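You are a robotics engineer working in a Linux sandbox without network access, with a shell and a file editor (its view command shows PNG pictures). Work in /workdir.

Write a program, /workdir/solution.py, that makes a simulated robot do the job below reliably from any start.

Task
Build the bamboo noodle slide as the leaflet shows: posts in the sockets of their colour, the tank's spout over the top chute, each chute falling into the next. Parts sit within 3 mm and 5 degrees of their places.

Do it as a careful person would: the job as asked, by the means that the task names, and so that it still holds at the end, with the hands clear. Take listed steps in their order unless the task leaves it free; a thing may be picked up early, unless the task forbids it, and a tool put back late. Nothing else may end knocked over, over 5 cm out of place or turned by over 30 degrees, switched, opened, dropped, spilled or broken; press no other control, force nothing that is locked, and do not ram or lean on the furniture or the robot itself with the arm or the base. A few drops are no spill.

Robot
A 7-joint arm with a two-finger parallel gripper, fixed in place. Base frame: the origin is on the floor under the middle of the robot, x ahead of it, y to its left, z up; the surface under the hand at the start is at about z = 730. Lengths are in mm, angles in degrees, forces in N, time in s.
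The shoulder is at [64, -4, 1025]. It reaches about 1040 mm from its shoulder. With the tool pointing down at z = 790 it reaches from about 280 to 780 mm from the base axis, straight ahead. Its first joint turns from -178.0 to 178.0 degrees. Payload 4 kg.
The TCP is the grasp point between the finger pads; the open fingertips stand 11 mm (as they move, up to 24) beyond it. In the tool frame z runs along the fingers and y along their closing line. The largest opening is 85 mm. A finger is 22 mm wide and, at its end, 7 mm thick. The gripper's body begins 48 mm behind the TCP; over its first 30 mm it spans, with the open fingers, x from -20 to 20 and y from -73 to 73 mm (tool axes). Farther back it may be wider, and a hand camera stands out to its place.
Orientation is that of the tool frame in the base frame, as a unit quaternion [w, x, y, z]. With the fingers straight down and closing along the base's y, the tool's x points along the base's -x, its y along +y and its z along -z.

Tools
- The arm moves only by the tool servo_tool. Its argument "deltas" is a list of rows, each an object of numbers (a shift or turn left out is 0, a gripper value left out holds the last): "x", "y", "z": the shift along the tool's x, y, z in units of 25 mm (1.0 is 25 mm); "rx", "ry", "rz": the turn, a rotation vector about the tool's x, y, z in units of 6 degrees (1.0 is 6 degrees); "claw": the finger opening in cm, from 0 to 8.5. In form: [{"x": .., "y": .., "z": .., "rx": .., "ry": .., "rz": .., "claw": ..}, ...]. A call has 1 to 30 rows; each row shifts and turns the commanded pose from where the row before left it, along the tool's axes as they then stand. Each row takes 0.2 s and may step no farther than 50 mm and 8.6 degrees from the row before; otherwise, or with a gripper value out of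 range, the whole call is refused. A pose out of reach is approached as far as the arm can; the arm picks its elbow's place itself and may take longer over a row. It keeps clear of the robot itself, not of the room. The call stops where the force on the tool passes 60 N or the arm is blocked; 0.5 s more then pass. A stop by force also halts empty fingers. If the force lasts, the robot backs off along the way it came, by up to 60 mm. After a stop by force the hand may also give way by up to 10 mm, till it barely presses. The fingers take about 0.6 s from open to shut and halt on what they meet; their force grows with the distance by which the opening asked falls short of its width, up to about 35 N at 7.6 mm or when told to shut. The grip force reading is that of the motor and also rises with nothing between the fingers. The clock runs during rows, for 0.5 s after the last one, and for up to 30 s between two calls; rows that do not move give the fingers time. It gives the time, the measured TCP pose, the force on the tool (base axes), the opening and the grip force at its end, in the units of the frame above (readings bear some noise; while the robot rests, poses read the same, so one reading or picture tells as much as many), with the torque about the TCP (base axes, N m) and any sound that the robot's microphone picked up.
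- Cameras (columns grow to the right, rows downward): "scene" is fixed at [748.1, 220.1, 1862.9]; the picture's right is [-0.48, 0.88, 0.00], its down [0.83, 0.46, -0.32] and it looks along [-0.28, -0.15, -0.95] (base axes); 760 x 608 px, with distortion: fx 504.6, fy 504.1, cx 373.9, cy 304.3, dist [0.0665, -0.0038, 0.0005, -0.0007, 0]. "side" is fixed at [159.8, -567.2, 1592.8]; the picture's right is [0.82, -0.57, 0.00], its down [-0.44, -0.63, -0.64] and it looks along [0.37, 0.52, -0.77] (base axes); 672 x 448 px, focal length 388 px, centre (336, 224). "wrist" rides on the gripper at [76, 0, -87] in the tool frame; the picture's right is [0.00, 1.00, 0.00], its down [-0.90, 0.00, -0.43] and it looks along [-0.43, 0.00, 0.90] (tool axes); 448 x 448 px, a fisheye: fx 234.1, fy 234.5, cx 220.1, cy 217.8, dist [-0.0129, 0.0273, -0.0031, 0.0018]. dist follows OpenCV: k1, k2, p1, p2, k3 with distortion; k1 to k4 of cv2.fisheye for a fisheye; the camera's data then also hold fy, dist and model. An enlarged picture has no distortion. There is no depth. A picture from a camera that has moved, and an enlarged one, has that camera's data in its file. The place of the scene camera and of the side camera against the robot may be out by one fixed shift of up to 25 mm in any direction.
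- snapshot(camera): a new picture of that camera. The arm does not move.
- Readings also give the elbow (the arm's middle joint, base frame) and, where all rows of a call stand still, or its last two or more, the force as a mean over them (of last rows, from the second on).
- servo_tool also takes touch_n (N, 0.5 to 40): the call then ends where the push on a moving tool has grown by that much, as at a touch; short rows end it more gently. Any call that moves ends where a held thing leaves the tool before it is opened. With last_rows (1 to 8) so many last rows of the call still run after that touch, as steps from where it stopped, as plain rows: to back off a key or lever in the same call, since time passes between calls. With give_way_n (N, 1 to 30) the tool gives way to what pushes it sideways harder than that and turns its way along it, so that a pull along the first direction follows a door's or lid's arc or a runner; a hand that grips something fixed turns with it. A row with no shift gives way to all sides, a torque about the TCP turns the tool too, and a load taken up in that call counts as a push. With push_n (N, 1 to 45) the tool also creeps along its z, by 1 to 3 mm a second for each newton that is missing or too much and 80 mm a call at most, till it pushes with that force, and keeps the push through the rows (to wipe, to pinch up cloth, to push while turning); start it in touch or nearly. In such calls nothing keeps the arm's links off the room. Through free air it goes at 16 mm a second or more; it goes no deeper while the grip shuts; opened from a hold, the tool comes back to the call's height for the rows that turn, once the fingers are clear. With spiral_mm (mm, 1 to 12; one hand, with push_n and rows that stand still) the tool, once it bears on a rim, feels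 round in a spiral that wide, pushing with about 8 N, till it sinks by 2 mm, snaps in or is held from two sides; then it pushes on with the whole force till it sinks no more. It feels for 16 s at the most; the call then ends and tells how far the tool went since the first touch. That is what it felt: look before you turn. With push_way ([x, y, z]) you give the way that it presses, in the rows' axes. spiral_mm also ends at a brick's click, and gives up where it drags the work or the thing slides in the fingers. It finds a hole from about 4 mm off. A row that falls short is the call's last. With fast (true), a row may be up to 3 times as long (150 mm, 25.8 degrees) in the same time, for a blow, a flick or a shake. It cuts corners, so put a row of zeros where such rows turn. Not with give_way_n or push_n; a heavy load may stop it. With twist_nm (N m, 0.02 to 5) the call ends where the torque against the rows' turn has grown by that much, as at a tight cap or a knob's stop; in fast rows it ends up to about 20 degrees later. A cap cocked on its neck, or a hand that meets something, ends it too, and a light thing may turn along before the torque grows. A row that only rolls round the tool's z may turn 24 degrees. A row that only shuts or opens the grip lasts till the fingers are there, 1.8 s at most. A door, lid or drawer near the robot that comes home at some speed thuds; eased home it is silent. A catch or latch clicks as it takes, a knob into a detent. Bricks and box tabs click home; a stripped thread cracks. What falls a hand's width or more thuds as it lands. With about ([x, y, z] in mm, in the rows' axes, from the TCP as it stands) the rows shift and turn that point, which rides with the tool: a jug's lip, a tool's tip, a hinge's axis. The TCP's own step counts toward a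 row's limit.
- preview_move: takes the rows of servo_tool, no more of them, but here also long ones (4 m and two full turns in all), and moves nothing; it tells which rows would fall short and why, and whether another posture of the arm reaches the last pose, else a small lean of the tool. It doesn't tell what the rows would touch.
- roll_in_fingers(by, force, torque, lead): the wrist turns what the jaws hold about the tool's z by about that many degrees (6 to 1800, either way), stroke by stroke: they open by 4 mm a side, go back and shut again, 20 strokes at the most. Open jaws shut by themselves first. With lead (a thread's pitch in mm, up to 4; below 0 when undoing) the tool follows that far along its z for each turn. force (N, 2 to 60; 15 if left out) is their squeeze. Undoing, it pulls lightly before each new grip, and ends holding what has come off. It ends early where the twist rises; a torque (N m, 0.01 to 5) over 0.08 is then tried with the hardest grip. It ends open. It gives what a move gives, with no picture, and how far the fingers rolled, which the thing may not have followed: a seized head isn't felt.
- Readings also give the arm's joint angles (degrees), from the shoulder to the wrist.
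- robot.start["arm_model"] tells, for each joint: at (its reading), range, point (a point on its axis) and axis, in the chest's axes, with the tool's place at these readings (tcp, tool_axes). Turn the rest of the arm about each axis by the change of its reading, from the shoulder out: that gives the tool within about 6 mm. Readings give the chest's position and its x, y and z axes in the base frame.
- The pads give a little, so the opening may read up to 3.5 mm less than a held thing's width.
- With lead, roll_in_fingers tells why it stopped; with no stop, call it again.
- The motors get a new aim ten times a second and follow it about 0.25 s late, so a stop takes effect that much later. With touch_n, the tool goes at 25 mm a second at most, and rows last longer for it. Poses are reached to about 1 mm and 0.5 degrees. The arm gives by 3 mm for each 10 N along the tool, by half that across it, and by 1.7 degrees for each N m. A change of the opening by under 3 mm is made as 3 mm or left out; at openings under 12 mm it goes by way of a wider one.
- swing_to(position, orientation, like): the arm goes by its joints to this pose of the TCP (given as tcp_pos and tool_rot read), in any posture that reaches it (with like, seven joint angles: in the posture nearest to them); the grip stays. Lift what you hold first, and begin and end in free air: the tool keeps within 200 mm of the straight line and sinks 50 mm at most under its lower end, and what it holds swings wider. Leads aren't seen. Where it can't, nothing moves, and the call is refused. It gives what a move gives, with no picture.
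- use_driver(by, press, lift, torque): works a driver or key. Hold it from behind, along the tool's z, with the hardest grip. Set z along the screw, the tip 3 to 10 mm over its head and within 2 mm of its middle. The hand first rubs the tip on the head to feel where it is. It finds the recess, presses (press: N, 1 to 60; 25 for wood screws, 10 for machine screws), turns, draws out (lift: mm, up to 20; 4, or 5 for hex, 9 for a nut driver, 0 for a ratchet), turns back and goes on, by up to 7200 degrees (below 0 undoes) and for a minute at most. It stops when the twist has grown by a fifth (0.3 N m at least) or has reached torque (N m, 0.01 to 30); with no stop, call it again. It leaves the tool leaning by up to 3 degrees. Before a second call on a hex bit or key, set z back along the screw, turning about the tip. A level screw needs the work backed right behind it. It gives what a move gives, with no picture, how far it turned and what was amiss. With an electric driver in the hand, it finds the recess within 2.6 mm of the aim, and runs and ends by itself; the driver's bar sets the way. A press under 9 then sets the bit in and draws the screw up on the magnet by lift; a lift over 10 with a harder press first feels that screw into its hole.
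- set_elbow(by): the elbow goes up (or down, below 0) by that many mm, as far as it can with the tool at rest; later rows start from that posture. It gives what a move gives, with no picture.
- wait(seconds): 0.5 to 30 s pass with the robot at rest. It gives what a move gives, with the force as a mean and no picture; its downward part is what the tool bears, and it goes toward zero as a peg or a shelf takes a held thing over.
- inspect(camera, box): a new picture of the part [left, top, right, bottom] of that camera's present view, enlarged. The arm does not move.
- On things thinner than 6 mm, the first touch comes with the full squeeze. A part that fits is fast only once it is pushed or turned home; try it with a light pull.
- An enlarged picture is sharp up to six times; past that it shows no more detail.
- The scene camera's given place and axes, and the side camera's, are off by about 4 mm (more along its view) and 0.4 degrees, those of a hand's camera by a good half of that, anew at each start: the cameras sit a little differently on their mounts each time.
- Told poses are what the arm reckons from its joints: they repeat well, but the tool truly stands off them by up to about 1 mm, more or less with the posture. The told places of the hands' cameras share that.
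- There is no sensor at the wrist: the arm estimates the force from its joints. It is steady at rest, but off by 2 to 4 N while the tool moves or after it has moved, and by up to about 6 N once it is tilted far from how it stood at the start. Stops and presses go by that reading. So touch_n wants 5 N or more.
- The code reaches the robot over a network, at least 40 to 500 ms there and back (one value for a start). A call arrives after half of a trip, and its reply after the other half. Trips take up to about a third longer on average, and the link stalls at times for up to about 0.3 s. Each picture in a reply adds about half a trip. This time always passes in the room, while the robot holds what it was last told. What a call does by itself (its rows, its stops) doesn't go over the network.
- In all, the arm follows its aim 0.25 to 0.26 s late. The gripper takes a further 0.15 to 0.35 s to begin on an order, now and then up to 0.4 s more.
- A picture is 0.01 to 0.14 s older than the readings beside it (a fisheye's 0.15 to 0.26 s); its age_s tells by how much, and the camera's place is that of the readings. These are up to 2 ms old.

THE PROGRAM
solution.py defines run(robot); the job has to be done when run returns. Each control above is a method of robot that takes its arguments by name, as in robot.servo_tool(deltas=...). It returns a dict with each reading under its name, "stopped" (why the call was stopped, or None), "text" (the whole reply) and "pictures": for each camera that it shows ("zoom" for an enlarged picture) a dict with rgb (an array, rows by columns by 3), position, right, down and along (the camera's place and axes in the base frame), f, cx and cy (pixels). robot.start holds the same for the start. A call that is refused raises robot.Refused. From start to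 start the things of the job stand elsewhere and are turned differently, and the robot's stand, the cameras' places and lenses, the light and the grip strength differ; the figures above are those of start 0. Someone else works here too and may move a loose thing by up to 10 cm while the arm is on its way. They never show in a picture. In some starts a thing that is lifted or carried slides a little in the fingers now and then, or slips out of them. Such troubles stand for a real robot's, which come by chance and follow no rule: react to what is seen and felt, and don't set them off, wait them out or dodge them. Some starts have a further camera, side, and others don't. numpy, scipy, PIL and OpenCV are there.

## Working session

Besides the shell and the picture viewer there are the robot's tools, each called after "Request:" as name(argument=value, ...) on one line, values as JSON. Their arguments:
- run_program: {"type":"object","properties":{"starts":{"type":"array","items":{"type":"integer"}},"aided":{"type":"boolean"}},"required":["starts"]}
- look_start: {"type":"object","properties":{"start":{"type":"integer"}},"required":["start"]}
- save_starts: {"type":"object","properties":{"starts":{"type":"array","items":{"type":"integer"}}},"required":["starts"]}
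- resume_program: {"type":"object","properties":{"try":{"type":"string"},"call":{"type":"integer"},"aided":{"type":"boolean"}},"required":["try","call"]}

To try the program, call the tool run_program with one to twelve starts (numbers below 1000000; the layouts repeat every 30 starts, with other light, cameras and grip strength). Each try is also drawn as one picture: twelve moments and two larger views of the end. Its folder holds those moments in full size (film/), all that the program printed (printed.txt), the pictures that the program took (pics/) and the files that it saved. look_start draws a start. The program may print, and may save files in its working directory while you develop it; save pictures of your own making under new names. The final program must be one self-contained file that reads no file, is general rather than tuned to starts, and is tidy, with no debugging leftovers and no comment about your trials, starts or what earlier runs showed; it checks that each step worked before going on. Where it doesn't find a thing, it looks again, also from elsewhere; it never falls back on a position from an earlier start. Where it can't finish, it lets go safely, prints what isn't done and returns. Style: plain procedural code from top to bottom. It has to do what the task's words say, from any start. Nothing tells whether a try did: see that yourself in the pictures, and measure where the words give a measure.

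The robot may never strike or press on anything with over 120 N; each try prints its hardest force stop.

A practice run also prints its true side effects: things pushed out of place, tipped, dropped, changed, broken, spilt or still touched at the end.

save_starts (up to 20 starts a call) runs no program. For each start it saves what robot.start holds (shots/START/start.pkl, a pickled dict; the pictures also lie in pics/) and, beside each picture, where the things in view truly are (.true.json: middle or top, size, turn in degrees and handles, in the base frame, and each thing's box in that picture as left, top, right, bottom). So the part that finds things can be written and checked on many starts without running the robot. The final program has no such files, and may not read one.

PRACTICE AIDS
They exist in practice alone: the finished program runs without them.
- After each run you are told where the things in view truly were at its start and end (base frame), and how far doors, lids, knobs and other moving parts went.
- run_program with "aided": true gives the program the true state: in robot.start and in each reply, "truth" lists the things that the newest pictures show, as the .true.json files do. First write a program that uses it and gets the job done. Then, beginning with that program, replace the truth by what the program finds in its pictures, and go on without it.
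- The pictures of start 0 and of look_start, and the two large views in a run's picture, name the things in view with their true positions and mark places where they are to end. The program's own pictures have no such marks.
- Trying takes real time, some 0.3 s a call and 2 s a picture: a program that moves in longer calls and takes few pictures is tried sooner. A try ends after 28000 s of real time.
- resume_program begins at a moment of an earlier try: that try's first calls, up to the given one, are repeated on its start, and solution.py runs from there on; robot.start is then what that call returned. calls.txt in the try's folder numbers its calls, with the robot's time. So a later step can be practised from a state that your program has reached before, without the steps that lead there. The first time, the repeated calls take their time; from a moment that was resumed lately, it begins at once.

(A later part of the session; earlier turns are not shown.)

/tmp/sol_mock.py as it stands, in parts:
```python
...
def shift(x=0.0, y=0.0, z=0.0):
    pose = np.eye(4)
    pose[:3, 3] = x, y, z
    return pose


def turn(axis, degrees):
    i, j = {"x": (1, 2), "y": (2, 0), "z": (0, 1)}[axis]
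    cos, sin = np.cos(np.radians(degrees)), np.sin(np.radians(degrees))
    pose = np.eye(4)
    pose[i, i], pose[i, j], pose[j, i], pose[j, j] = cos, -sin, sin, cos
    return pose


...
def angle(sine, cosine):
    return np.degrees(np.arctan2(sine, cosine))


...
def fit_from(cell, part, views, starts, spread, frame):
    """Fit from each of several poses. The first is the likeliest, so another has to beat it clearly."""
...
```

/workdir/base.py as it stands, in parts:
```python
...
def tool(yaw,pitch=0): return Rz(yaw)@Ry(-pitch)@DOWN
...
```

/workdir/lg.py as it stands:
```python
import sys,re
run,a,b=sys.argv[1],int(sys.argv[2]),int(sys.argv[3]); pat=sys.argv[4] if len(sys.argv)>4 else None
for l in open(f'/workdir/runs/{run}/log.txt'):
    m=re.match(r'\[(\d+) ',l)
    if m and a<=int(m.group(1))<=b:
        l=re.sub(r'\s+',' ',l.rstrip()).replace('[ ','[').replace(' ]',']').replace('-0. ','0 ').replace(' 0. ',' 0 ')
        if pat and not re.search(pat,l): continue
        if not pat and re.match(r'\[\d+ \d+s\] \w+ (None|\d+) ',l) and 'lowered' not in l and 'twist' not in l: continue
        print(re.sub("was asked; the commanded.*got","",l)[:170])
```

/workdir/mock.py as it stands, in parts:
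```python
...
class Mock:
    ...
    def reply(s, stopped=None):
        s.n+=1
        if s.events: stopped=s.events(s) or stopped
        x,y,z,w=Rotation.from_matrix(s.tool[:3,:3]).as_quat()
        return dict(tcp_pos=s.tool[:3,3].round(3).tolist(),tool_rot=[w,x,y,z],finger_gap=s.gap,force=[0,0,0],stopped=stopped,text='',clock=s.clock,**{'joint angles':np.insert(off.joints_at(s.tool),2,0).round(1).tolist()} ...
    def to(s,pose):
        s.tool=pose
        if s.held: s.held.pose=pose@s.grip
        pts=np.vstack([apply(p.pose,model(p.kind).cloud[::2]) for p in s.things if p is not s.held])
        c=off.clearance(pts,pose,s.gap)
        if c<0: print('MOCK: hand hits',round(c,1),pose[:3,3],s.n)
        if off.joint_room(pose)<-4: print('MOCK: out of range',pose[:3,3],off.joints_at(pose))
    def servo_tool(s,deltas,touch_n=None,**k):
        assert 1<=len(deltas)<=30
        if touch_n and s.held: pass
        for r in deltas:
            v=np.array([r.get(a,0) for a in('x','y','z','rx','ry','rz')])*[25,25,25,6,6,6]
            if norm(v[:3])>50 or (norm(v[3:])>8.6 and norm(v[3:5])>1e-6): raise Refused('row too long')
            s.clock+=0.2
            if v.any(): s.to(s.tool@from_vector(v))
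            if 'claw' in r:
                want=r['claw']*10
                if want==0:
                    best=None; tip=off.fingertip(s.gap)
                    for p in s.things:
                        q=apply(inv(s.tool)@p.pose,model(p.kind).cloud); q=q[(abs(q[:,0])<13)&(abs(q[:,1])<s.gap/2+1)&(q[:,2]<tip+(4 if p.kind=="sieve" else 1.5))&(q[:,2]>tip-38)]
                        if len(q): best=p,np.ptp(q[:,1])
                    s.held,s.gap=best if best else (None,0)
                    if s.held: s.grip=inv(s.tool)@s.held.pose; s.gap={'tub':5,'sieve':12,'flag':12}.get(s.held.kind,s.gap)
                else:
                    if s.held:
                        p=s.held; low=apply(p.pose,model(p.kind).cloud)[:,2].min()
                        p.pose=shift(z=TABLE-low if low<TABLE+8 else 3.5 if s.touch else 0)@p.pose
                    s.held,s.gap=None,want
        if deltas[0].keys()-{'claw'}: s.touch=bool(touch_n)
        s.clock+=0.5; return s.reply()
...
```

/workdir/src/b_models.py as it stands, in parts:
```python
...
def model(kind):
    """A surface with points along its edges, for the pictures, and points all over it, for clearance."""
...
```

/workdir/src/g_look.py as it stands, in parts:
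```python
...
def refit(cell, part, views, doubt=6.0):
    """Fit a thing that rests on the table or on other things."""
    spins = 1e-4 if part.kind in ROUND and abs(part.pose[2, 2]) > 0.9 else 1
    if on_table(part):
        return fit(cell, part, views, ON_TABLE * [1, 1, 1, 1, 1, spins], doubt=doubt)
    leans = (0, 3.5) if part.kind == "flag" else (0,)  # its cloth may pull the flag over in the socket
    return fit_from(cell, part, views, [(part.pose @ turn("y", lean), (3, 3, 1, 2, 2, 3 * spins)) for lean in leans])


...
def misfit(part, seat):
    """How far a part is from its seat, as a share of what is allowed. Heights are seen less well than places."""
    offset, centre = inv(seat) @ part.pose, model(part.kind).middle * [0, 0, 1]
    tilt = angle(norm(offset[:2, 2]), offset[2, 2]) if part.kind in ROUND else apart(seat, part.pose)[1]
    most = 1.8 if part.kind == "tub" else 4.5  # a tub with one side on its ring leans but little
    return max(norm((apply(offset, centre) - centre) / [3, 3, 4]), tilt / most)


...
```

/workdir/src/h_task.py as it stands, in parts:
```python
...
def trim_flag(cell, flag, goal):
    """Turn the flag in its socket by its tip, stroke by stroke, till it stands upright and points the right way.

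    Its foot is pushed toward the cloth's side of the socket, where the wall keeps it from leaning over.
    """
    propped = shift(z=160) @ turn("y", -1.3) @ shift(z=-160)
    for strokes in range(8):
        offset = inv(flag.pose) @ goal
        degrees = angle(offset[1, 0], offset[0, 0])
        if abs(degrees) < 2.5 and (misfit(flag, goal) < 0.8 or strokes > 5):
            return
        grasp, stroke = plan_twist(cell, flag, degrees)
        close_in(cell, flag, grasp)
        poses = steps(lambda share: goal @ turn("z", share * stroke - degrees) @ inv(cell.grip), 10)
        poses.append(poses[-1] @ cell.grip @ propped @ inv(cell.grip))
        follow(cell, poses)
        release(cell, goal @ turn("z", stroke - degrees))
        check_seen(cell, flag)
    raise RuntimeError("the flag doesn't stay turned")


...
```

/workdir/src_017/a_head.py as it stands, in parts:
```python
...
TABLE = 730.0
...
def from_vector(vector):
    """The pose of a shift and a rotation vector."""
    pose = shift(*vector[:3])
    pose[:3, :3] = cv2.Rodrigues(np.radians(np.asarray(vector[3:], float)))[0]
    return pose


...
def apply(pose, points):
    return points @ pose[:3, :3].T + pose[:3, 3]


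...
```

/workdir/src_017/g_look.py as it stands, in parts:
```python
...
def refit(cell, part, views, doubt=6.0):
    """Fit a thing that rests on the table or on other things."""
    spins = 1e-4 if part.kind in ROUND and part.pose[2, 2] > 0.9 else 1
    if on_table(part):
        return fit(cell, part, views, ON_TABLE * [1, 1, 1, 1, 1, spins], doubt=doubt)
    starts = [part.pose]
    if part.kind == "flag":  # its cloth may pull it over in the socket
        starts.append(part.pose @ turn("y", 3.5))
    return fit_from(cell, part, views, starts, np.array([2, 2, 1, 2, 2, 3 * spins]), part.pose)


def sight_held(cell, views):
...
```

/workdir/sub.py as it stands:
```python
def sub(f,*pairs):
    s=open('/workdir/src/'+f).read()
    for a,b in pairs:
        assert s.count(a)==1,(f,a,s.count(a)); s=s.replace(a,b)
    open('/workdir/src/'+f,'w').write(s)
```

```bash
cd /workdir; python lg.py 017_start1 900 930; python lg.py 017_start1 960 1010 | grep -v misfit| grep -v "fit "; python lg.py 017_start7 1096 1115; python lg.py 017_start4 694 790 | grep -v "fit "; python lg.py 017_start4 280 298
```

```text
[900 1516s] fits flag 0.49 n40 d [-2.1 0.45 -0.43 0.07 0.37 0.03] at [531.85 363.72 808.17]
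[900 1516s] slip True 0.49 [2.47 0.19 -2.74 -0.03 0.59] 12.2
[900 1516s] fit board 0.55 n158 d [-0.24 0.15 0.12 -0.01 0 0.05] at [467.54 180.79 730.12]
[904 1528s] stop servo_tool stopped in row 10: the force on the tool changed [1.7, -2.4, 0.2] [467.2, 312.7, 831.7]
[905 1545s] SPIRAL clock: 1545.1 | tcp_pos: [470.1, 313.7, 825.9] [-0.2, -3.1, 6.8] [470.1, 313.7, 825.9]
[906 1546s] lowered 19.57 off [-15.38 1.67 -12.6 -1.9 -0.77 -1.94] force [-0.3 -3.2 7.] j3 -32.9
[912 1552s] fits flag 0.36 n38 d [0.88 -0.01 3.48 -0.16 -1.7 0.01] at [537.22 363.89 807.46]
[912 1552s] slip True 0.36 [-0.55 0.08 -3.89 -0.03 -1.12] 11.8
[912 1552s] fit board 0.51 n149 d [-0.17 0.49 0.07 0 0 0.09] at [467.61 181.12 730.07]
[917 1566s] lowered -0.68 off [0.48 -0.3 0.49 -0.14 -0.34 0.12] force [-2.1 -7. 5.4] j3 -31.9
[921 1570s] fits flag 0.67 n45 d [-0.97 2.04 -0.43 -1.38 -0.41 -0.02] at [482.17 311.11 749.44]
[921 1570s] ==== STEP 16 flag real 1860
[921 1570s] twist 104.9 70.0 tilt 6
[926 1579s] fit board 0.66 n849 d [0.13 -0.08 0 0 0 0.09] at [467.9 180.56 730.]
[926 1579s] fits flag 0.59 n99 d [4.34 -1.36 -0.12 0.1 1.6 -3.28] at [483.25 310.17 749.43]
[929 1582s] fits flag 0.29 n82 d [1.07 1.14 -0.35 -0.62 0.96 1.36] at [482.35 311.3 749.36]
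[929 1582s] PRINT Looking again, since the flag isn't where it was.
[962 1623s] fits flag 0.63 n242 d [4.34 -1.37 0.3 1.15 0.96 -7.2] at [483.09 312.29 749.39]
[962 1623s] fits cup 0.52 n364 d [0.45 -0.86 0.43 -0.76 -0.36 -0.] at [493.53 224.69 750.43]
[962 1623s] fits cup 0.59 n260 d [-1.7 0.87 -0.08 1.78 1.04 -0.01] at [477.76 142.48 749.93]
[962 1623s] fits sieve 0.60 n457 d [0.27 -0.34 0.61 -0.07 0.04 0.] at [393.2 259.53 764.6]
[962 1623s] fits chute 0.78 n375 d [0.33 0.82 0.49 0.49 -0.55 0.4] at [388.49 129.96 795.5]
[962 1623s] fits chute 0.75 n438 d [-0.26 0.08 -0.47 0.81 -0.29 0.22] at [492.75 56.33 844.53]
[962 1623s] fits chute 0.79 n679 d [0.06 0.12 -0.19 -0.03 -0.6 -0.21] at [566.25 165.94 894.82]
[962 1623s] fits tank 0.67 n159 d [0.22 0.39 -0.52 0.39 0.91 0.88] at [565.44 308.43 949.6]
[962 1623s] fits lid 0.78 n114 d [-0.6 -0.08 -0.76 -0.13 0.44 0.] at [565.25 307.73 1002.24]
[962 1623s] search missing []
[962 1623s] search missing []
[962 1623s] search missing []
[962 1623s] search missing []
[962 1623s] search missing []
[962 1623s] mount [-2.76 1.43 -1.28 -0.07 -0.08 -0.15]
[962 1623s] ==== STEP 16 flag real 1913
[962 1623s] twist 110.7 70.0 tilt 12
[967 1641s] fits flag 0.66 n99 d [-0.66 -1.05 -0.03 -0.1 -0.14 0.19] at [482.69 311.07 749.38]
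[970 1644s] fits flag 0.62 n83 d [-0.53 -1.82 -0.83 -0.65 0.04 -0.47] at [482.36 309.63 748.76]
[974 1651s] gripped 12.2 off [-0.61 0.08 -0.2 0.08 -0.21 -0.01] j3 -1.9
[979 1658s] fits flag 0.37 n82 d [-3.6 0.68 -0.89 -0.6 -1.79 0.43] at [481.95 310.82 749.67]
[979 1658s] twist 40.3 40.27351576810129 tilt 0
[984 1665s] fits flag 0.63 n99 d [-1.09 -1.47 0.1 0 -0.02 8.53] at [482.47 311.79 749.78]
[987 1668s] fits flag 0.59 n83 d [-1.02 -1.93 -0.2 -0.03 -0.12 9.59] at [482.86 311.61 749.51]
[991 1675s] gripped 11.8 off [0.21 -0.27 0.29 -0.2 -0.28 0.1] j3 -4.5
[996 1681s] fits flag 0.61 n86 d [-2.83 -0.61 -1.57 0.39 -2.67 1.] at [483.84 311.13 749.32]
[996 1681s] twist -1.0 -1.012913755051315 tilt 0
[1000 1684s] fits flag 0.65 n85 d [0.15 -0.3 -0.6 -0.01 -0.04 0.13] at [484.03 310.87 748.74]
[1004 1690s] gripped 11.8 off [0.03 0.28 0.24 0.03 -0.12 -0.09] j3 -11.6
[1009 1696s] fits flag 0.62 n86 d [-1.98 -0.19 -1.43 0.46 -1.89 -0.16] at [483.61 311.26 749.18]
[1096 2031s] fits flag 0.47 n41 d [-0.02 0.38 0.65 0.49 0.18 0.03] at [726.33 -19.09 810.31]
[1096 2031s] slip True 0.47 [-1.16 0.09 0.21 -0.01 0.82] 12.1
[1096 2031s] fit board 0.52 n73 d [0.14 0.64 -0.07 0 0 0.01] at [525.99 25.81 729.93]
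[1100 2044s] stop servo_tool stopped in row 12: the force on the tool changed [-0.7, 0.7, -3.6] [648.2, 20.6, 828.7]
[1101 2062s] SPIRAL clock: 2061.9 | tcp_pos: [645.0, 21.6, 805.7] [6.8, -8.0, 6.1] [645.0, 21.6, 805.7]
[1102 2063s] lowered -2.48 off [2.69 -2.74 1.11 -1.82 -1.1 -0.17] force [6.9 -7.9 6.2] j3 4.5
[1106 2068s] fits flag 0.56 n46 d [4.77 1.25 -1.16 -1.04 3.51 -0.13] at [653.66 2.74 747.83]
[1106 2068s] ==== STEP 16 flag real 2433
[1106 2068s] twist 73.9 73.91153199333279 tilt 0
[1111 2076s] fit board 0.69 n846 d [0.28 0.15 0 0 0 -0.07] at [526.13 25.32 730.]
[1111 2076s] fits flag 0.61 n98 d [1.76 -4.43 -0.04 1.4 0.5 -5.1] at [654.36 2.01 747.87]
[1111 2076s] fit leaflet 0.84 n157 d [-0.88 0.41 0 0 0 -0.23] at [734.14 -241.71 730.]
[1114 2080s] fits flag 0.16 n85 d [0.81 -1.66 -0.01 0.41 0.17 0.07] at [654.24 1.61 747.84]
[1114 2080s] PRINT Looking again, since the flag isn't where it was.
[694 1335s] fits flag 0.31 n41 d [-0.51 0.17 0.27 -0.01 0.06 0.] at [539.42 274.74 808.73]
[694 1335s] slip True 0.31 [1.55 -0.07 -2.83 0.02 -1.02] 12.0
[699 1351s] lowered 0.59 off [-0.12 0.64 -0.7 0.04 -0.49 -0.01] force [-1.8 4.2 9.3] j3 -29.1
[703 1356s] fits flag 0.48 n47 d [0.68 2.1 -0.08 -1.8 0.47 -0.58] at [515.93 222.85 750.97]
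[703 1356s] ==== STEP 16 flag real 1583
[703 1356s] twist 120.4 70.0 tilt 6
[708 1365s] fits flag 0.61 n100 d [1.75 -3.7 -0.27 0.27 1.07 -0.48] at [516.06 219.62 750.81]
[711 1369s] fits flag 0.60 n100 d [2.1 -3.38 -0.6 0.26 1.35 -1.92] at [515.6 220.19 750.54]
[715 1375s] gripped 12.0 off [-0.46 0.99 -0.26 -0.25 -0.03 0.03] j3 -0.5
[720 1384s] fits flag 0.62 n83 d [0.25 1.95 -1.64 -0.9 -0.83 -0.85] at [516.89 220.74 748.73]
[720 1384s] twist 51.2 51.24153778922968 tilt 6
[725 1392s] fits flag 0.43 n113 d [-0.25 0.01 -0.06 -0.1 -0.1 0.7] at [516.97 220.75 748.72]
[728 1396s] fits flag 0.60 n122 d [-0.16 -0.28 -0.14 -0.21 0.05 0.68] at [516.84 220.31 748.64]
[732 1403s] gripped 12.0 off [-0.63 -0.94 -0.83 0.44 -0.19 -0.02] j3 0.0
[737 1410s] fits flag 0.54 n110 d [-3.77 -0.23 -0.86 0.89 -2.14 0.64] at [514.91 221.42 749.84]
[737 1410s] twist -0.7 -0.6551513904391302 tilt 0
[741 1414s] fits flag 0.57 n84 d [0.88 0.22 -0.73 0.08 -0.43 -0.07] at [516.38 221.72 749.27]
[745 1421s] gripped 11.5 off [-0.21 0.21 0.48 0.42 -0.08 0.2] j3 -11.1
[750 1427s] fits flag 0.50 n84 d [-1.89 1.27 -0.87 -0.7 -2.15 0.85] at [516.82 220.78 749.83]
[750 1427s] twist -0.8 -0.8388353823640088 tilt 0
[754 1431s] fits flag 0.59 n85 d [0.04 0.12 -0.72 0 -0.25 -0.06] at [517.2 220.87 749.2]
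[758 1438s] gripped 11.5 off [0.91 -0.21 -0.21 0.15 0.16 0.09] j3 -12.1
[763 1444s] fits flag 0.50 n85 d [-2.02 1.19 -1.03 -0.2 -2.12 0.35] at [516.64 221.22 749.66]
[763 1444s] twist -0.3 -0.34462738736380305 tilt 0
[767 1447s] fits flag 0.58 n84 d [0.19 -0.21 -0.69 0.01 -0.24 -0.09] at [517.16 221. 749.05]
[771 1454s] gripped 11.5 off [0.06 0.12 0 0.17 0.04 0.01] j3 -11.8
[776 1460s] fits flag 0.50 n86 d [-2.84 2.06 -0.97 -0.7 -2.62 -0.24] at [516.5 221.21 749.91]
[776 1460s] twist 0.3 0.2575769045794524 tilt 0
[780 1464s] fits flag 0.60 n85 d [0.51 0.01 -0.74 -0.08 -0.38 0.05] at [517.54 221.13 749.31]
[784 1470s] gripped 11.5 off [-0.1 -0.17 -0.14 0.15 -0.04 0.5] j3 -11.2
[789 1476s] fits flag 0.50 n85 d [-2.93 1.72 -1.05 -0.4 -2.85 -0.23] at [516.73 221.29 749.91]
[283 519s] fits red 0.38 n116 d [0.85 2.92 -0.98 0.07 0 -0.] at [383.46 104.75 1031.34]
[283 519s] slip True 0.38 [-2.73 0.04 5.88 -0.01 2.58] 30.0
[283 519s] fit board 0.67 n522 d [-1.22 0.47 0 0 0 0.49] at [494.6 91.2 730.]
[283 519s] fit white 0.59 n227 d [-3.37 -0.54 0 0 0. 0.] at [302.78 261.75 730.]
[288 527s] fits red 0.38 n120 d [0.35 1.2 -0.6 0.16 -0.03 -0.01] at [382.1 104.74 801.94]
[288 527s] slip True 0.38 [-1.76 0.01 4.29 -0.01 2.49] 30.0
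[288 527s] fit board 0.54 n253 d [-1.97 1.28 -0.14 0 0 0.18] at [493.85 92.01 729.86]
[293 543s] lowered -1.14 off [-1.06 -0.19 2.85 0.28 -0.95 -0.37] force [7.7 3.7 4.2] j3 -3.4
[297 548s] fits red 0.53 n112 d [-0.15 1.23 -0.8 1.3 0.38 0.02] at [415.08 98. 748.23]
[297 548s] misfit 1.48 [5.3 0.31 -1.64 0.27 -2.09 0.05]
[297 548s] PRINT Looking again, since the red doesn't sit right.
```

```bash
cd /workdir; cat > e1.py <<'E'
from sub import sub
sub('g_look.py',
('''    leans = (0, 3.5) if part.kind == "flag" else (0,)  # its cloth may pull the flag over in the socket
    return fit_from(cell, part, views, [(part.pose @ turn("y", lean), (3, 3, 1, 2, 2, 3 * spins)) for lean in leans])
''','''    starts = [part.pose]
    if part.kind == "flag":  # it has play in its socket
        starts += [part.pose @ turn("z", way) @ turn("y", 3) @ turn("z", spin - way)
                   for way in range(0, 360, 60) for spin in (0, 12, -12)]
    return fit_from(cell, part, views, [(pose, (3, 3, 1, 2, 2, 3 * spins)) for pose in starts])
'''))
sub('h_task.py',
('''    propped = shift(z=160) @ turn("y", -1.3) @ shift(z=-160)
''','''    propped = shift(-2, 0, 160) @ turn("y", -3.5) @ shift(z=-160)
'''),
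('''    for strokes in range(8):
        offset = inv(flag.pose) @ goal
        degrees = angle(offset[1, 0], offset[0, 0])
        if abs(degrees) < 2.5 and (misfit(flag, goal) < 0.8 or strokes > 5):
            return
''','''    proppings = 0
    for _ in range(9):
        offset = inv(flag.pose) @ goal
        degrees = angle(offset[1, 0], offset[0, 0])
        proppings += abs(degrees) < 2.5
        if abs(degrees) < 2.5 and (misfit(flag, goal) < 0.8 or proppings > 3):
            return
'''))
E
python e1.py; ./mk.sh hooks; cp solution.py /tmp/sol_mock.py; (timeout 560 python mock.py 017_start0 > /tmp/m0.txt 2>&1 &  timeout 560 python mock.py 017_start3 > /tmp/m3.txt 2>&1; wait); tail -5 /tmp/m0.txt /tmp/m3.txt; grep -h "take" /tmp/017_start0/log.txt | cut -c1-170 | grep chute
```

```text
tail: option used in invalid context -- 5
```

```bash
cd /workdir; tail -n 5 /tmp/m0.txt; tail -n 5 /tmp/m3.txt; ls /tmp/017_start0
```

```text
MOCK: hand hits -13.6 [458.95  97.46 732.4 ] 517
MOCK: hand hits -16.0 [458.95  97.46 730.  ] 517
MOCK: hand hits -6.8 [458.95  97.46 736.  ] 519
[520] Not done: cup (step 1), cup (step 2), tub (step 3), sieve (step 4), red (step 5), red (step 6), chute (step 7), yellow (step 8), yellow (step 9), chute (step 10), white (step 11), blue (step 12), blue (step 13), chute (step 14), tank (step 15), lid (step 16), flag (step 17)
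end 521 552 [('cup', 5.0), ('cup', 29.1), ('tub', 107.5), ('sieve', 120.2), ('red', 103.5), ('red', 70.8), ('chute', 140.4), ('yellow', 140.0), ('yellow', 139.5), ('chute', 132.1), ('white', 98.1), ('blue', 92.7), ('blue', 122.0), ('chute', 94.8), ('tank', 206.9), ('lid', 183.4), ('flag', 135.6)]
MOCK: hand hits -13.6 [493.44 225.26 732.4 ] 515
MOCK: hand hits -16.0 [493.44 225.26 730.  ] 515
MOCK: hand hits -6.8 [493.44 225.26 736.  ] 517
[518] Not done: cup (step 1), cup (step 2), tub (step 3), sieve (step 4), red (step 5), red (step 6), chute (step 7), yellow (step 8), yellow (step 9), chute (step 10), white (step 11), blue (step 12), blue (step 13), chute (step 14), tank (step 15), lid (step 16), flag (step 17)
end 519 549 [('cup', 5.0), ('cup', 29.1), ('tub', 110.3), ('sieve', 118.0), ('red', 189.2), ('red', 156.1), ('chute', 124.3), ('yellow', 149.6), ('yellow', 141.0), ('chute', 146.3), ('white', 94.5), ('blue', 83.0), ('blue', 111.1), ('chute', 111.6), ('tank', 236.3), ('lid', 224.1), ('flag', 142.8)]
log.txt
looks.pkl
state_184.pkl
state_312.pkl
state_440.pkl
state_52.pkl
trace.txt
```

```bash
cd /workdir; python - <<'E'
s=open('mock.py').read()
s=s.replace('''            if v.any(): s.to(s.tool@from_vector(v))
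''','''            if v.any(): s.to(s.tool@from_vector(v))
            if touch_n and s.held and v.any():
                p=s.held; B=next(b for b in s.things if b.kind=='board').pose; deep=TABLE-apply(p.pose,model(p.kind).cloud)[:,2].min()
                for st in off.STEPS:
                    if st.kind==p.kind and norm(((B@st.pose)-p.pose)[:2,3])<4: deep=((B@st.pose)-p.pose)[2,3]
                if deep>0: s.to(shift(z=deep)@s.tool); return s.reply('touch')
''').replace("TABLE-low if low<TABLE+8 else 3.5 if s.touch else 0","TABLE-low if low<TABLE+8 else 0")
open('mock.py','w').write(s)
E
(timeout 560 python mock.py 017_start0 > /tmp/m0.txt 2>&1 &  timeout 560 python mock.py 017_start3 > /tmp/m3.txt 2>&1; wait); tail -n 5 /tmp/m0.txt; tail -n 5 /tmp/m3.txt; grep -h "take" /tmp/017_start0/log.txt | cut -c1-170 | grep chute; grep -h END /tmp/017_start?/log.txt
```

```text
MOCK: hand hits -0.2 [352.01  54.56 791.9 ] 263
[746] The noodle slide is built.
end 747 745 [('cup', 0.0), ('cup', 0.0), ('tub', 0.0), ('sieve', 0.0), ('red', 0.1), ('red', 0.0), ('chute', 0.1), ('yellow', 0.1), ('yellow', 0.0), ('chute', 0.1), ('white', 0.0), ('blue', 0.0), ('blue', 0.0), ('chute', 0.1), ('tank', 0.1), ('lid', 0.1), ('flag', 1.0)]
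MOCK: hand hits -0.1 [388.24 178.3  791.92] 264
[763] The noodle slide is built.
end 764 763 [('cup', 0.0), ('cup', 0.0), ('tub', 0.0), ('sieve', 0.0), ('red', 0.0), ('red', 0.0), ('chute', 0.1), ('yellow', 0.0), ('yellow', 0.0), ('chute', 0.1), ('white', 0.0), ('blue', 0.0), ('blue', 0.0), ('chute', 0.1), ('tank', 0.1), ('lid', 0.1), ('flag', 1.0)]
[268 272s] take chute [593.21 389.86 730.  ] cost 2.8 tilt 6 joints [  38.   67.   44.    5.   73. -130.] goal [350.03   4.66 795.  ] w 46
[378 381s] take chute [712.83 213.05 730.  ] cost 2.2 tilt 6 joints [ 19.  63.  53.   3.  59. 150.] goal [452.06 -72.44 845.  ] w 46
[521 517s] take chute [768.08 373.1  730.  ] cost 12.6 tilt 20 joints [36. 79. 18. 17. 71. 93.] goal [529.36  34.59 895.  ] w 46
[746 745s] END real 118
[763 763s] END real 144
```

Request:
run_program(starts=[0,3,8,9,10,11,12,13])

```text
start 0: the program ran to its end; ended at 1490 s after 933 calls; force stops 0; side effects: none; picture: runs/018_start0/film.png
truly, at the start (base frame, mm): noodle slide board middle [432.0, 54.0, 752.0], turned -92.0 degrees; short bamboo post middle [310.0, 262.0, 758.0], turned 85.0 degrees; short bamboo post middle [444.0, 610.0, 758.0], turned 174.0 degrees; medium bamboo post middle [462.0, 343.0, 784.0], turned -69.0 degrees; medium bamboo post middle [558.0, 532.0, 784.0], turned -162.0 degrees; long bamboo post middle [390.0, 323.0, 808.0], turned -7.0 degrees; long bamboo post middle [620.0, 525.0, 808.0], turned 1.0 degrees; tank bamboo post middle [373.0, 422.0, 836.0], turned -95.0 degrees; bamboo chute middle [766.0, 374.0, 758.0], turned -45.0 degrees; bamboo chute middle [592.0, 389.0, 758.0], turned 90.0 degrees; bamboo chute middle [711.0, 214.0, 758.0], turned -9.0 degrees; bamboo water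 tank middle [321.0, -398.0, 760.0], turned -93.0 degrees; tank lid middle [343.0, -295.0, 744.0], turned 170.0 degrees; catch tub middle [368.0, -185.0, 751.0], turned -90.0 degrees; bamboo sieve middle [490.0, -199.0, 746.0], turned -94.0 degrees; dipping cup middle [492.0, -313.0, 754.0], turned 36.0 degrees
truly, at the end (base frame, mm): noodle slide board middle [432.0, 54.0, 752.0], turned -92.0 degrees; short bamboo post middle [348.0, -45.0, 778.0], turned 9.0 degrees; short bamboo post middle [352.0, 55.0, 778.0], turned -93.0 degrees; medium bamboo post middle [502.0, -74.0, 803.0], turned -114.0 degrees; medium bamboo post middle [402.0, -70.0, 803.0], turned 27.0 degrees; long bamboo post middle [531.0, 85.0, 828.0], turned -17.0 degrees; long bamboo post middle [527.0, -14.0, 828.0], turned -99.0 degrees; tank bamboo post middle [534.0, 177.0, 856.0], turned -136.0 degrees; bamboo chute middle [530.0, 37.0, 923.0], turned -92.0 degrees; bamboo chute middle [349.0, 4.0, 823.0], turned 88.0 degrees; bamboo chute middle [453.0, -72.0, 873.0], turned 178.0 degrees; bamboo water tank middle [534.0, 160.0, 980.0], turned -92.0 degrees; tank lid middle [535.0, 177.0, 1017.0], turned -115.0 degrees; catch tub middle [360.0, 136.0, 771.0], turned -37.0 degrees; bamboo sieve middle [361.0, 136.0, 781.0], turned -36.0 degrees; dipping cup middle [458.0, 97.0, 774.0], turned 86.0 degrees
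[240] Looking again, since the red isn't where it was.
[311] Looking again, since the red is held too awry.
[395] Looking again, since the red doesn't sit right.
[933] The noodle slide is built.

start 3: the program ran to its end; ended at 1623 s after 856 calls; force stops 0; side effects: none; picture: runs/018_start3/film.png
truly, at the start (base frame, mm): noodle slide board middle [468.0, 180.0, 752.0], turned -90.0 degrees; short bamboo post middle [451.0, 642.0, 758.0], turned -56.0 degrees; short bamboo post middle [314.0, 649.0, 758.0], turned 168.0 degrees; medium bamboo post middle [381.0, 473.0, 784.0], turned -46.0 degrees; medium bamboo post middle [563.0, 663.0, 784.0], turned -33.0 degrees; long bamboo post middle [412.0, 410.0, 808.0], turned -164.0 degrees; long bamboo post middle [347.0, 403.0, 808.0], turned -78.0 degrees; tank bamboo post middle [395.0, 532.0, 836.0], turned -59.0 degrees; bamboo chute middle [483.0, 486.0, 758.0], turned -93.0 degrees; bamboo chute middle [550.0, 496.0, 758.0], turned -90.0 degrees; bamboo chute middle [772.0, 396.0, 758.0], turned 41.0 degrees; bamboo water tank middle [460.0, -366.0, 760.0], turned 140.0 degrees; tank lid middle [582.0, -334.0, 744.0], turned -40.0 degrees; catch tub middle [364.0, -71.0, 751.0], turned 148.0 degrees; bamboo sieve middle [508.0, -75.0, 746.0], turned -6.0 degrees; dipping cup middle [564.0, -222.0, 754.0], turned -28.0 degrees
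truly, at the end (base frame, mm): noodle slide board middle [468.0, 180.0, 752.0], turned -90.0 degrees; short bamboo post middle [388.0, 178.0, 778.0], turned 107.0 degrees; short bamboo post middle [388.0, 78.0, 778.0], turned 114.0 degrees; medium bamboo post middle [443.0, 55.0, 803.0], turned 93.0 degrees; medium bamboo post middle [543.0, 55.0, 803.0], turned -34.0 degrees; long bamboo post middle [566.0, 215.0, 828.0], turned -170.0 degrees; long bamboo post middle [566.0, 115.0, 828.0], turned -33.0 degrees; tank bamboo post middle [566.0, 307.0, 856.0], turned -82.0 degrees; bamboo chute middle [495.0, 55.0, 873.0], turned 180.0 degrees; bamboo chute middle [566.0, 167.0, 923.0], turned -90.0 degrees; bamboo chute middle [388.0, 127.0, 823.0], turned 90.0 degrees; bamboo water tank middle [566.0, 290.0, 980.0], turned -92.0 degrees; tank lid middle [567.0, 307.0, 1017.0], turned 21.0 degrees; catch tub middle [393.0, 259.0, 771.0], turned -78.0 degrees; bamboo sieve middle [393.0, 258.0, 781.0], turned 20.0 degrees; dipping cup middle [493.0, 225.0, 774.0], turned 30.0 degrees
[102] Looking again, since the cup has slipped out.
[104] Looking again, since the hand met something.
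[856] The noodle slide is built.

start 8: the program ran to its end; ended at 1634 s after 859 calls; force stops 0; side effects: none; picture: runs/018_start8/film.png
truly, at the start (base frame, mm): noodle slide board middle [551.0, 80.0, 752.0], turned -91.0 degrees; short bamboo post middle [363.0, 341.0, 758.0], turned -151.0 degrees; short bamboo post middle [366.0, 106.0, 758.0], turned 136.0 degrees; medium bamboo post middle [468.0, 484.0, 784.0], turned -3.0 degrees; medium bamboo post middle [369.0, 470.0, 784.0], turned 65.0 degrees; long bamboo post middle [767.0, 259.0, 808.0], turned 73.0 degrees; long bamboo post middle [420.0, 331.0, 808.0], turned -54.0 degrees; tank bamboo post middle [467.0, 426.0, 836.0], turned 75.0 degrees; bamboo chute middle [534.0, 456.0, 758.0], turned 86.0 degrees; bamboo chute middle [600.0, 396.0, 758.0], turned -90.0 degrees; bamboo chute middle [713.0, 412.0, 758.0], turned -69.0 degrees; bamboo water tank middle [606.0, -348.0, 760.0], turned -76.0 degrees; tank lid middle [511.0, -387.0, 744.0], turned 29.0 degrees; catch tub middle [377.0, -298.0, 751.0], turned 106.0 degrees; bamboo sieve middle [567.0, -195.0, 746.0], turned -68.0 degrees; dipping cup middle [388.0, -163.0, 754.0], turned 82.0 degrees
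truly, at the end (base frame, mm): noodle slide board middle [551.0, 80.0, 752.0], turned -91.0 degrees; short bamboo post middle [471.0, 79.0, 778.0], turned -76.0 degrees; short bamboo post middle [469.0, -21.0, 778.0], turned 121.0 degrees; medium bamboo post middle [523.0, -45.0, 803.0], turned -139.0 degrees; medium bamboo post middle [623.0, -47.0, 803.0], turned 7.0 degrees; long bamboo post middle [647.0, 13.0, 828.0], turned -20.0 degrees; long bamboo post middle [650.0, 113.0, 828.0], turned -61.0 degrees; tank bamboo post middle [651.0, 205.0, 856.0], turned 47.0 degrees; bamboo chute middle [648.0, 64.0, 923.0], turned -91.0 degrees; bamboo chute middle [575.0, -46.0, 873.0], turned 179.0 degrees; bamboo chute middle [470.0, 28.0, 823.0], turned 89.0 degrees; bamboo water tank middle [652.0, 187.0, 980.0], turned -90.0 degrees; tank lid middle [652.0, 204.0, 1017.0], turned -153.0 degrees; catch tub middle [477.0, 161.0, 771.0], turned 178.0 degrees; bamboo sieve middle [477.0, 161.0, 781.0], turned -27.0 degrees; dipping cup middle [576.0, 124.0, 774.0], turned 106.0 degrees
[75] Looking again, since the cup has slid in the fingers.
[114] Looking again, since the cup isn't where it was.
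[355] Looking again, since the red doesn't sit right.
[859] The noodle slide is built.

start 9: the program ran to its end; ended at 1423 s after 794 calls; force stops 0; side effects: none; picture: runs/018_start9/film.png
truly, at the start (base frame, mm): noodle slide board middle [518.0, 180.0, 752.0], turned -90.0 degrees; short bamboo post middle [468.0, 456.0, 758.0], turned 79.0 degrees; short bamboo post middle [385.0, 465.0, 758.0], turned 44.0 degrees; medium bamboo post middle [453.0, 597.0, 784.0], turned -95.0 degrees; medium bamboo post middle [346.0, 304.0, 784.0], turned -19.0 degrees; long bamboo post middle [463.0, 395.0, 808.0], turned -142.0 degrees; long bamboo post middle [724.0, 463.0, 808.0], turned -162.0 degrees; tank bamboo post middle [396.0, 528.0, 836.0], turned 92.0 degrees; bamboo chute middle [533.0, 483.0, 758.0], turned -90.0 degrees; bamboo chute middle [620.0, 567.0, 758.0], turned -98.0 degrees; bamboo chute middle [800.0, 279.0, 758.0], turned -39.0 degrees; bamboo water tank middle [397.0, -223.0, 760.0], turned -72.0 degrees; tank lid middle [558.0, -281.0, 744.0], turned -156.0 degrees; catch tub middle [402.0, -80.0, 751.0], turned 163.0 degrees; bamboo sieve middle [566.0, -73.0, 746.0], turned -103.0 degrees; dipping cup middle [594.0, -195.0, 754.0], turned -171.0 degrees
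truly, at the end (base frame, mm): noodle slide board middle [518.0, 180.0, 752.0], turned -90.0 degrees; short bamboo post middle [438.0, 178.0, 778.0], turned 92.0 degrees; short bamboo post middle [438.0, 78.0, 778.0], turned 176.0 degrees; medium bamboo post middle [493.0, 55.0, 803.0], turned -49.0 degrees; medium bamboo post middle [593.0, 55.0, 803.0], turned -64.0 degrees; long bamboo post middle [616.0, 215.0, 828.0], turned -153.0 degrees; long bamboo post middle [616.0, 115.0, 828.0], turned 84.0 degrees; tank bamboo post middle [616.0, 307.0, 856.0], turned 72.0 degrees; bamboo chute middle [437.0, 127.0, 823.0], turned 90.0 degrees; bamboo chute middle [545.0, 54.0, 873.0], turned 180.0 degrees; bamboo chute middle [616.0, 167.0, 923.0], turned -90.0 degrees; bamboo water tank middle [616.0, 290.0, 980.0], turned -90.0 degrees; tank lid middle [616.0, 306.0, 1017.0], turned 25.0 degrees; catch tub middle [443.0, 259.0, 771.0], turned -124.0 degrees; bamboo sieve middle [443.0, 259.0, 781.0], turned -71.0 degrees; dipping cup middle [530.0, 139.0, 774.0], turned -100.0 degrees
[232] Looking again, since the red doesn't sit right.
[794] The noodle slide is built.

start 10: the program ran to its end; ended at 1527 s after 821 calls; force stops 0; side effects: none; picture: runs/018_start10/film.png
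truly, at the start (base frame, mm): noodle slide board middle [468.0, 80.0, 752.0], turned -90.0 degrees; short bamboo post middle [347.0, 313.0, 758.0], turned -149.0 degrees; short bamboo post middle [661.0, 252.0, 758.0], turned 3.0 degrees; medium bamboo post middle [380.0, 461.0, 784.0], turned -178.0 degrees; medium bamboo post middle [323.0, 419.0, 784.0], turned -15.0 degrees; long bamboo post middle [293.0, 132.0, 808.0], turned -137.0 degrees; long bamboo post middle [328.0, 502.0, 808.0], turned -60.0 degrees; tank bamboo post middle [401.0, 371.0, 836.0], turned 139.0 degrees; bamboo chute middle [464.0, 407.0, 758.0], turned -90.0 degrees; bamboo chute middle [537.0, 512.0, 758.0], turned -96.0 degrees; bamboo chute middle [725.0, 382.0, 758.0], turned 48.0 degrees; bamboo water tank middle [331.0, -356.0, 760.0], turned -15.0 degrees; tank lid middle [627.0, -395.0, 744.0], turned 68.0 degrees; catch tub middle [381.0, -193.0, 751.0], turned 67.0 degrees; bamboo sieve middle [520.0, -193.0, 746.0], turned -2.0 degrees; dipping cup middle [351.0, -455.0, 754.0], turned -172.0 degrees
truly, at the end (base frame, mm): noodle slide board middle [468.0, 80.0, 752.0], turned -90.0 degrees; short bamboo post middle [388.0, 78.0, 778.0], turned 34.0 degrees; short bamboo post middle [388.0, -22.0, 778.0], turned -43.0 degrees; medium bamboo post middle [543.0, -45.0, 803.0], turned -160.0 degrees; medium bamboo post middle [443.0, -45.0, 803.0], turned -143.0 degrees; long bamboo post middle [566.0, 15.0, 828.0], turned -97.0 degrees; long bamboo post middle [566.0, 115.0, 828.0], turned -95.0 degrees; tank bamboo post middle [566.0, 207.0, 856.0], turned 106.0 degrees; bamboo chute middle [495.0, -45.0, 873.0], turned 180.0 degrees; bamboo chute middle [389.0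, 26.0, 823.0], turned 90.0 degrees; bamboo chute middle [567.0, 66.0, 923.0], turned -90.0 degrees; bamboo water tank middle [566.0, 190.0, 980.0], turned -90.0 degrees; tank lid middle [566.0, 207.0, 1017.0], turned 129.0 degrees; catch tub middle [394.0, 159.0, 771.0], turned 128.0 degrees; bamboo sieve middle [394.0, 158.0, 781.0], turned 42.0 degrees; dipping cup middle [493.0, 125.0, 774.0], turned -99.0 degrees
[821] The noodle slide is built.

start 11: the program ran to its end; ended at 1444 s after 767 calls; force stops 0; side effects: none; picture: runs/018_start11/film.png
truly, at the start (base frame, mm): noodle slide board middle [596.0, 33.0, 752.0], turned 88.0 degrees; short bamboo post middle [394.0, 190.0, 758.0], turned 145.0 degrees; short bamboo post middle [581.0, 326.0, 758.0], turned -93.0 degrees; medium bamboo post middle [458.0, 242.0, 784.0], turned 55.0 degrees; medium bamboo post middle [454.0, 334.0, 784.0], turned -41.0 degrees; long bamboo post middle [356.0, 534.0, 808.0], turned -139.0 degrees; long bamboo post middle [403.0, 80.0, 808.0], turned 25.0 degrees; tank bamboo post middle [378.0, 258.0, 836.0], turned 28.0 degrees; bamboo chute middle [523.0, 346.0, 758.0], turned -90.0 degrees; bamboo chute middle [683.0, 433.0, 758.0], turned -179.0 degrees; bamboo chute middle [754.0, 351.0, 758.0], turned -173.0 degrees; bamboo water tank middle [420.0, -418.0, 760.0], turned -153.0 degrees; tank lid middle [388.0, -96.0, 744.0], turned -33.0 degrees; catch tub middle [419.0, -250.0, 751.0], turned -67.0 degrees; bamboo sieve middle [553.0, -213.0, 746.0], turned -178.0 degrees; dipping cup middle [756.0, -421.0, 754.0], turned 40.0 degrees
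truly, at the end (base frame, mm): noodle slide board middle [596.0, 33.0, 752.0], turned 88.0 degrees; short bamboo post middle [676.0, 32.0, 778.0], turned -39.0 degrees; short bamboo post middle [680.0, 132.0, 778.0], turned -84.0 degrees; medium bamboo post middle [526.0, 161.0, 803.0], turned 39.0 degrees; medium bamboo post middle [626.0, 157.0, 803.0], turned -80.0 degrees; long bamboo post middle [497.0, 2.0, 828.0], turned 130.0 degrees; long bamboo post middle [501.0, 102.0, 828.0], turned 95.0 degrees; tank bamboo post middle [493.0, -90.0, 856.0], turned -24.0 degrees; bamboo chute middle [575.0, 159.0, 873.0], turned -2.0 degrees; bamboo chute middle [678.0, 83.0, 823.0], turned -92.0 degrees; bamboo chute middle [499.0, 51.0, 923.0], turned 88.0 degrees; bamboo water tank middle [494.0, -74.0, 980.0], turned 87.0 degrees; tank lid middle [492.0, -91.0, 1017.0], turned -21.0 degrees; catch tub middle [668.0, -49.0, 771.0], turned -41.0 degrees; bamboo sieve middle [669.0, -50.0, 781.0], turned 164.0 degrees; dipping cup middle [586.0, 73.0, 774.0], turned -99.0 degrees
[767] The noodle slide is built.

start 12: the program ran to its end; ended at 1217 s after 797 calls; force stops 0; side effects: none; picture: runs/018_start12/film.png
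truly, at the start (base frame, mm): noodle slide board middle [512.0, 89.0, 752.0], turned -89.0 degrees; short bamboo post middle [339.0, 175.0, 758.0], turned -175.0 degrees; short bamboo post middle [704.0, 272.0, 758.0], turned -156.0 degrees; medium bamboo post middle [401.0, 364.0, 784.0], turned -161.0 degrees; medium bamboo post middle [450.0, 308.0, 784.0], turned 118.0 degrees; long bamboo post middle [694.0, 64.0, 808.0], turned 73.0 degrees; long bamboo post middle [583.0, 545.0, 808.0], turned -131.0 degrees; tank bamboo post middle [457.0, 443.0, 836.0], turned -165.0 degrees; bamboo chute middle [523.0, 385.0, 758.0], turned -87.0 degrees; bamboo chute middle [600.0, 396.0, 758.0], turned -90.0 degrees; bamboo chute middle [862.0, 304.0, 758.0], turned 165.0 degrees; bamboo water tank middle [345.0, -378.0, 760.0], turned 108.0 degrees; tank lid middle [444.0, -323.0, 744.0], turned 63.0 degrees; catch tub middle [429.0, -189.0, 751.0], turned 97.0 degrees; bamboo sieve middle [555.0, -167.0, 746.0], turned -89.0 degrees; dipping cup middle [575.0, -433.0, 754.0], turned 134.0 degrees
truly, at the end (base frame, mm): noodle slide board middle [512.0, 89.0, 752.0], turned -89.0 degrees; short bamboo post middle [433.0, 86.0, 778.0], turned -130.0 degrees; short bamboo post middle [434.0, -14.0, 778.0], turned 177.0 degrees; medium bamboo post middle [489.0, -37.0, 803.0], turned -161.0 degrees; medium bamboo post middle [589.0, -35.0, 803.0], turned 38.0 degrees; long bamboo post middle [610.0, 125.0, 828.0], turned 92.0 degrees; long bamboo post middle [611.0, 25.0, 828.0], turned 89.0 degrees; tank bamboo post middle [609.0, 217.0, 856.0], turned 157.0 degrees; bamboo chute middle [433.0, 35.0, 823.0], turned 91.0 degrees; bamboo chute middle [540.0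, -36.0, 873.0], turned -179.0 degrees; bamboo chute middle [610.0, 76.0, 923.0], turned -90.0 degrees; bamboo water tank middle [610.0, 200.0, 980.0], turned -89.0 degrees; tank lid middle [609.0, 217.0, 1017.0], turned 125.0 degrees; catch tub middle [437.0, 167.0, 771.0], turned 143.0 degrees; bamboo sieve middle [437.0, 167.0, 781.0], turned -43.0 degrees; dipping cup middle [536.0, 134.0, 774.0], turned -168.0 degrees
[173] Looking again, since the grip on the sieve is wrong.
[797] The noodle slide is built.

start 13: the program ran to its end; ended at 2146 s after 1124 calls; force stops 0; side effects: none; picture: runs/018_start13/film.png
truly, at the start (base frame, mm): noodle slide board middle [468.0, 30.0, 752.0], turned -90.0 degrees; short bamboo post middle [712.0, 118.0, 758.0], turned 2.0 degrees; short bamboo post middle [563.0, 524.0, 758.0], turned 148.0 degrees; medium bamboo post middle [336.0, 277.0, 784.0], turned 84.0 degrees; medium bamboo post middle [334.0, 331.0, 784.0], turned 40.0 degrees; long bamboo post middle [371.0, 475.0, 808.0], turned 25.0 degrees; long bamboo post middle [399.0, 295.0, 808.0], turned -134.0 degrees; tank bamboo post middle [396.0, 395.0, 836.0], turned 151.0 degrees; bamboo chute middle [474.0, 353.0, 758.0], turned -95.0 degrees; bamboo chute middle [550.0, 346.0, 758.0], turned -90.0 degrees; bamboo chute middle [791.0, 328.0, 758.0], turned -38.0 degrees; bamboo water tank middle [376.0, -330.0, 760.0], turned -2.0 degrees; tank lid middle [534.0, -350.0, 744.0], turned 128.0 degrees; catch tub middle [383.0, -206.0, 751.0], turned -97.0 degrees; bamboo sieve middle [520.0, -220.0, 746.0], turned 179.0 degrees; dipping cup middle [607.0, -492.0, 754.0], turned -42.0 degrees
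truly, at the end (base frame, mm): noodle slide board middle [468.0, 30.0, 752.0], turned -90.0 degrees; short bamboo post middle [388.0, -72.0, 778.0], turned -24.0 degrees; short bamboo post middle [388.0, 28.0, 778.0], turned -50.0 degrees; medium bamboo post middle [443.0, -95.0, 803.0], turned -65.0 degrees; medium bamboo post middle [543.0, -95.0, 803.0], turned -80.0 degrees; long bamboo post middle [566.0, 65.0, 828.0], turned -4.0 degrees; long bamboo post middle [566.0, -35.0, 829.0], turned 89.0 degrees; tank bamboo post middle [566.0, 157.0, 856.0], turned 112.0 degrees; bamboo chute middle [495.0, -95.0, 873.0], turned 180.0 degrees; bamboo chute middle [387.0, -23.0, 823.0], turned 90.0 degrees; bamboo chute middle [566.0, 16.0, 923.0], turned -90.0 degrees; bamboo water tank middle [570.0, 149.0, 955.0], turned -82.0 degrees; tank lid middle [534.0, -350.0, 744.0], turned 128.0 degrees; catch tub middle [393.0, 108.0, 771.0], turned -25.0 degrees; bamboo sieve middle [393.0, 108.0, 781.0], turned -123.0 degrees; dipping cup middle [479.0, -11.0, 774.0], turned -68.0 degrees
[175] Looking again, since the grip on the sieve is wrong.
[223] Looking again, since the sieve has slipped out.
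[670] Looking again, since the tank has slipped out.
[754] Looking again, since the tank isn't where it was in the fingers.
[865] Looking again, since the tank isn't where it was put.
[930] Looking again, since no tank is to be seen.
[995] Looking again, since no tank is to be seen.
[1059] Looking again, since no tank is to be seen.
[1124] Looking again, since no tank is to be seen.
[1124] Not done: tank (step 15), lid (step 16), flag (step 17)
```

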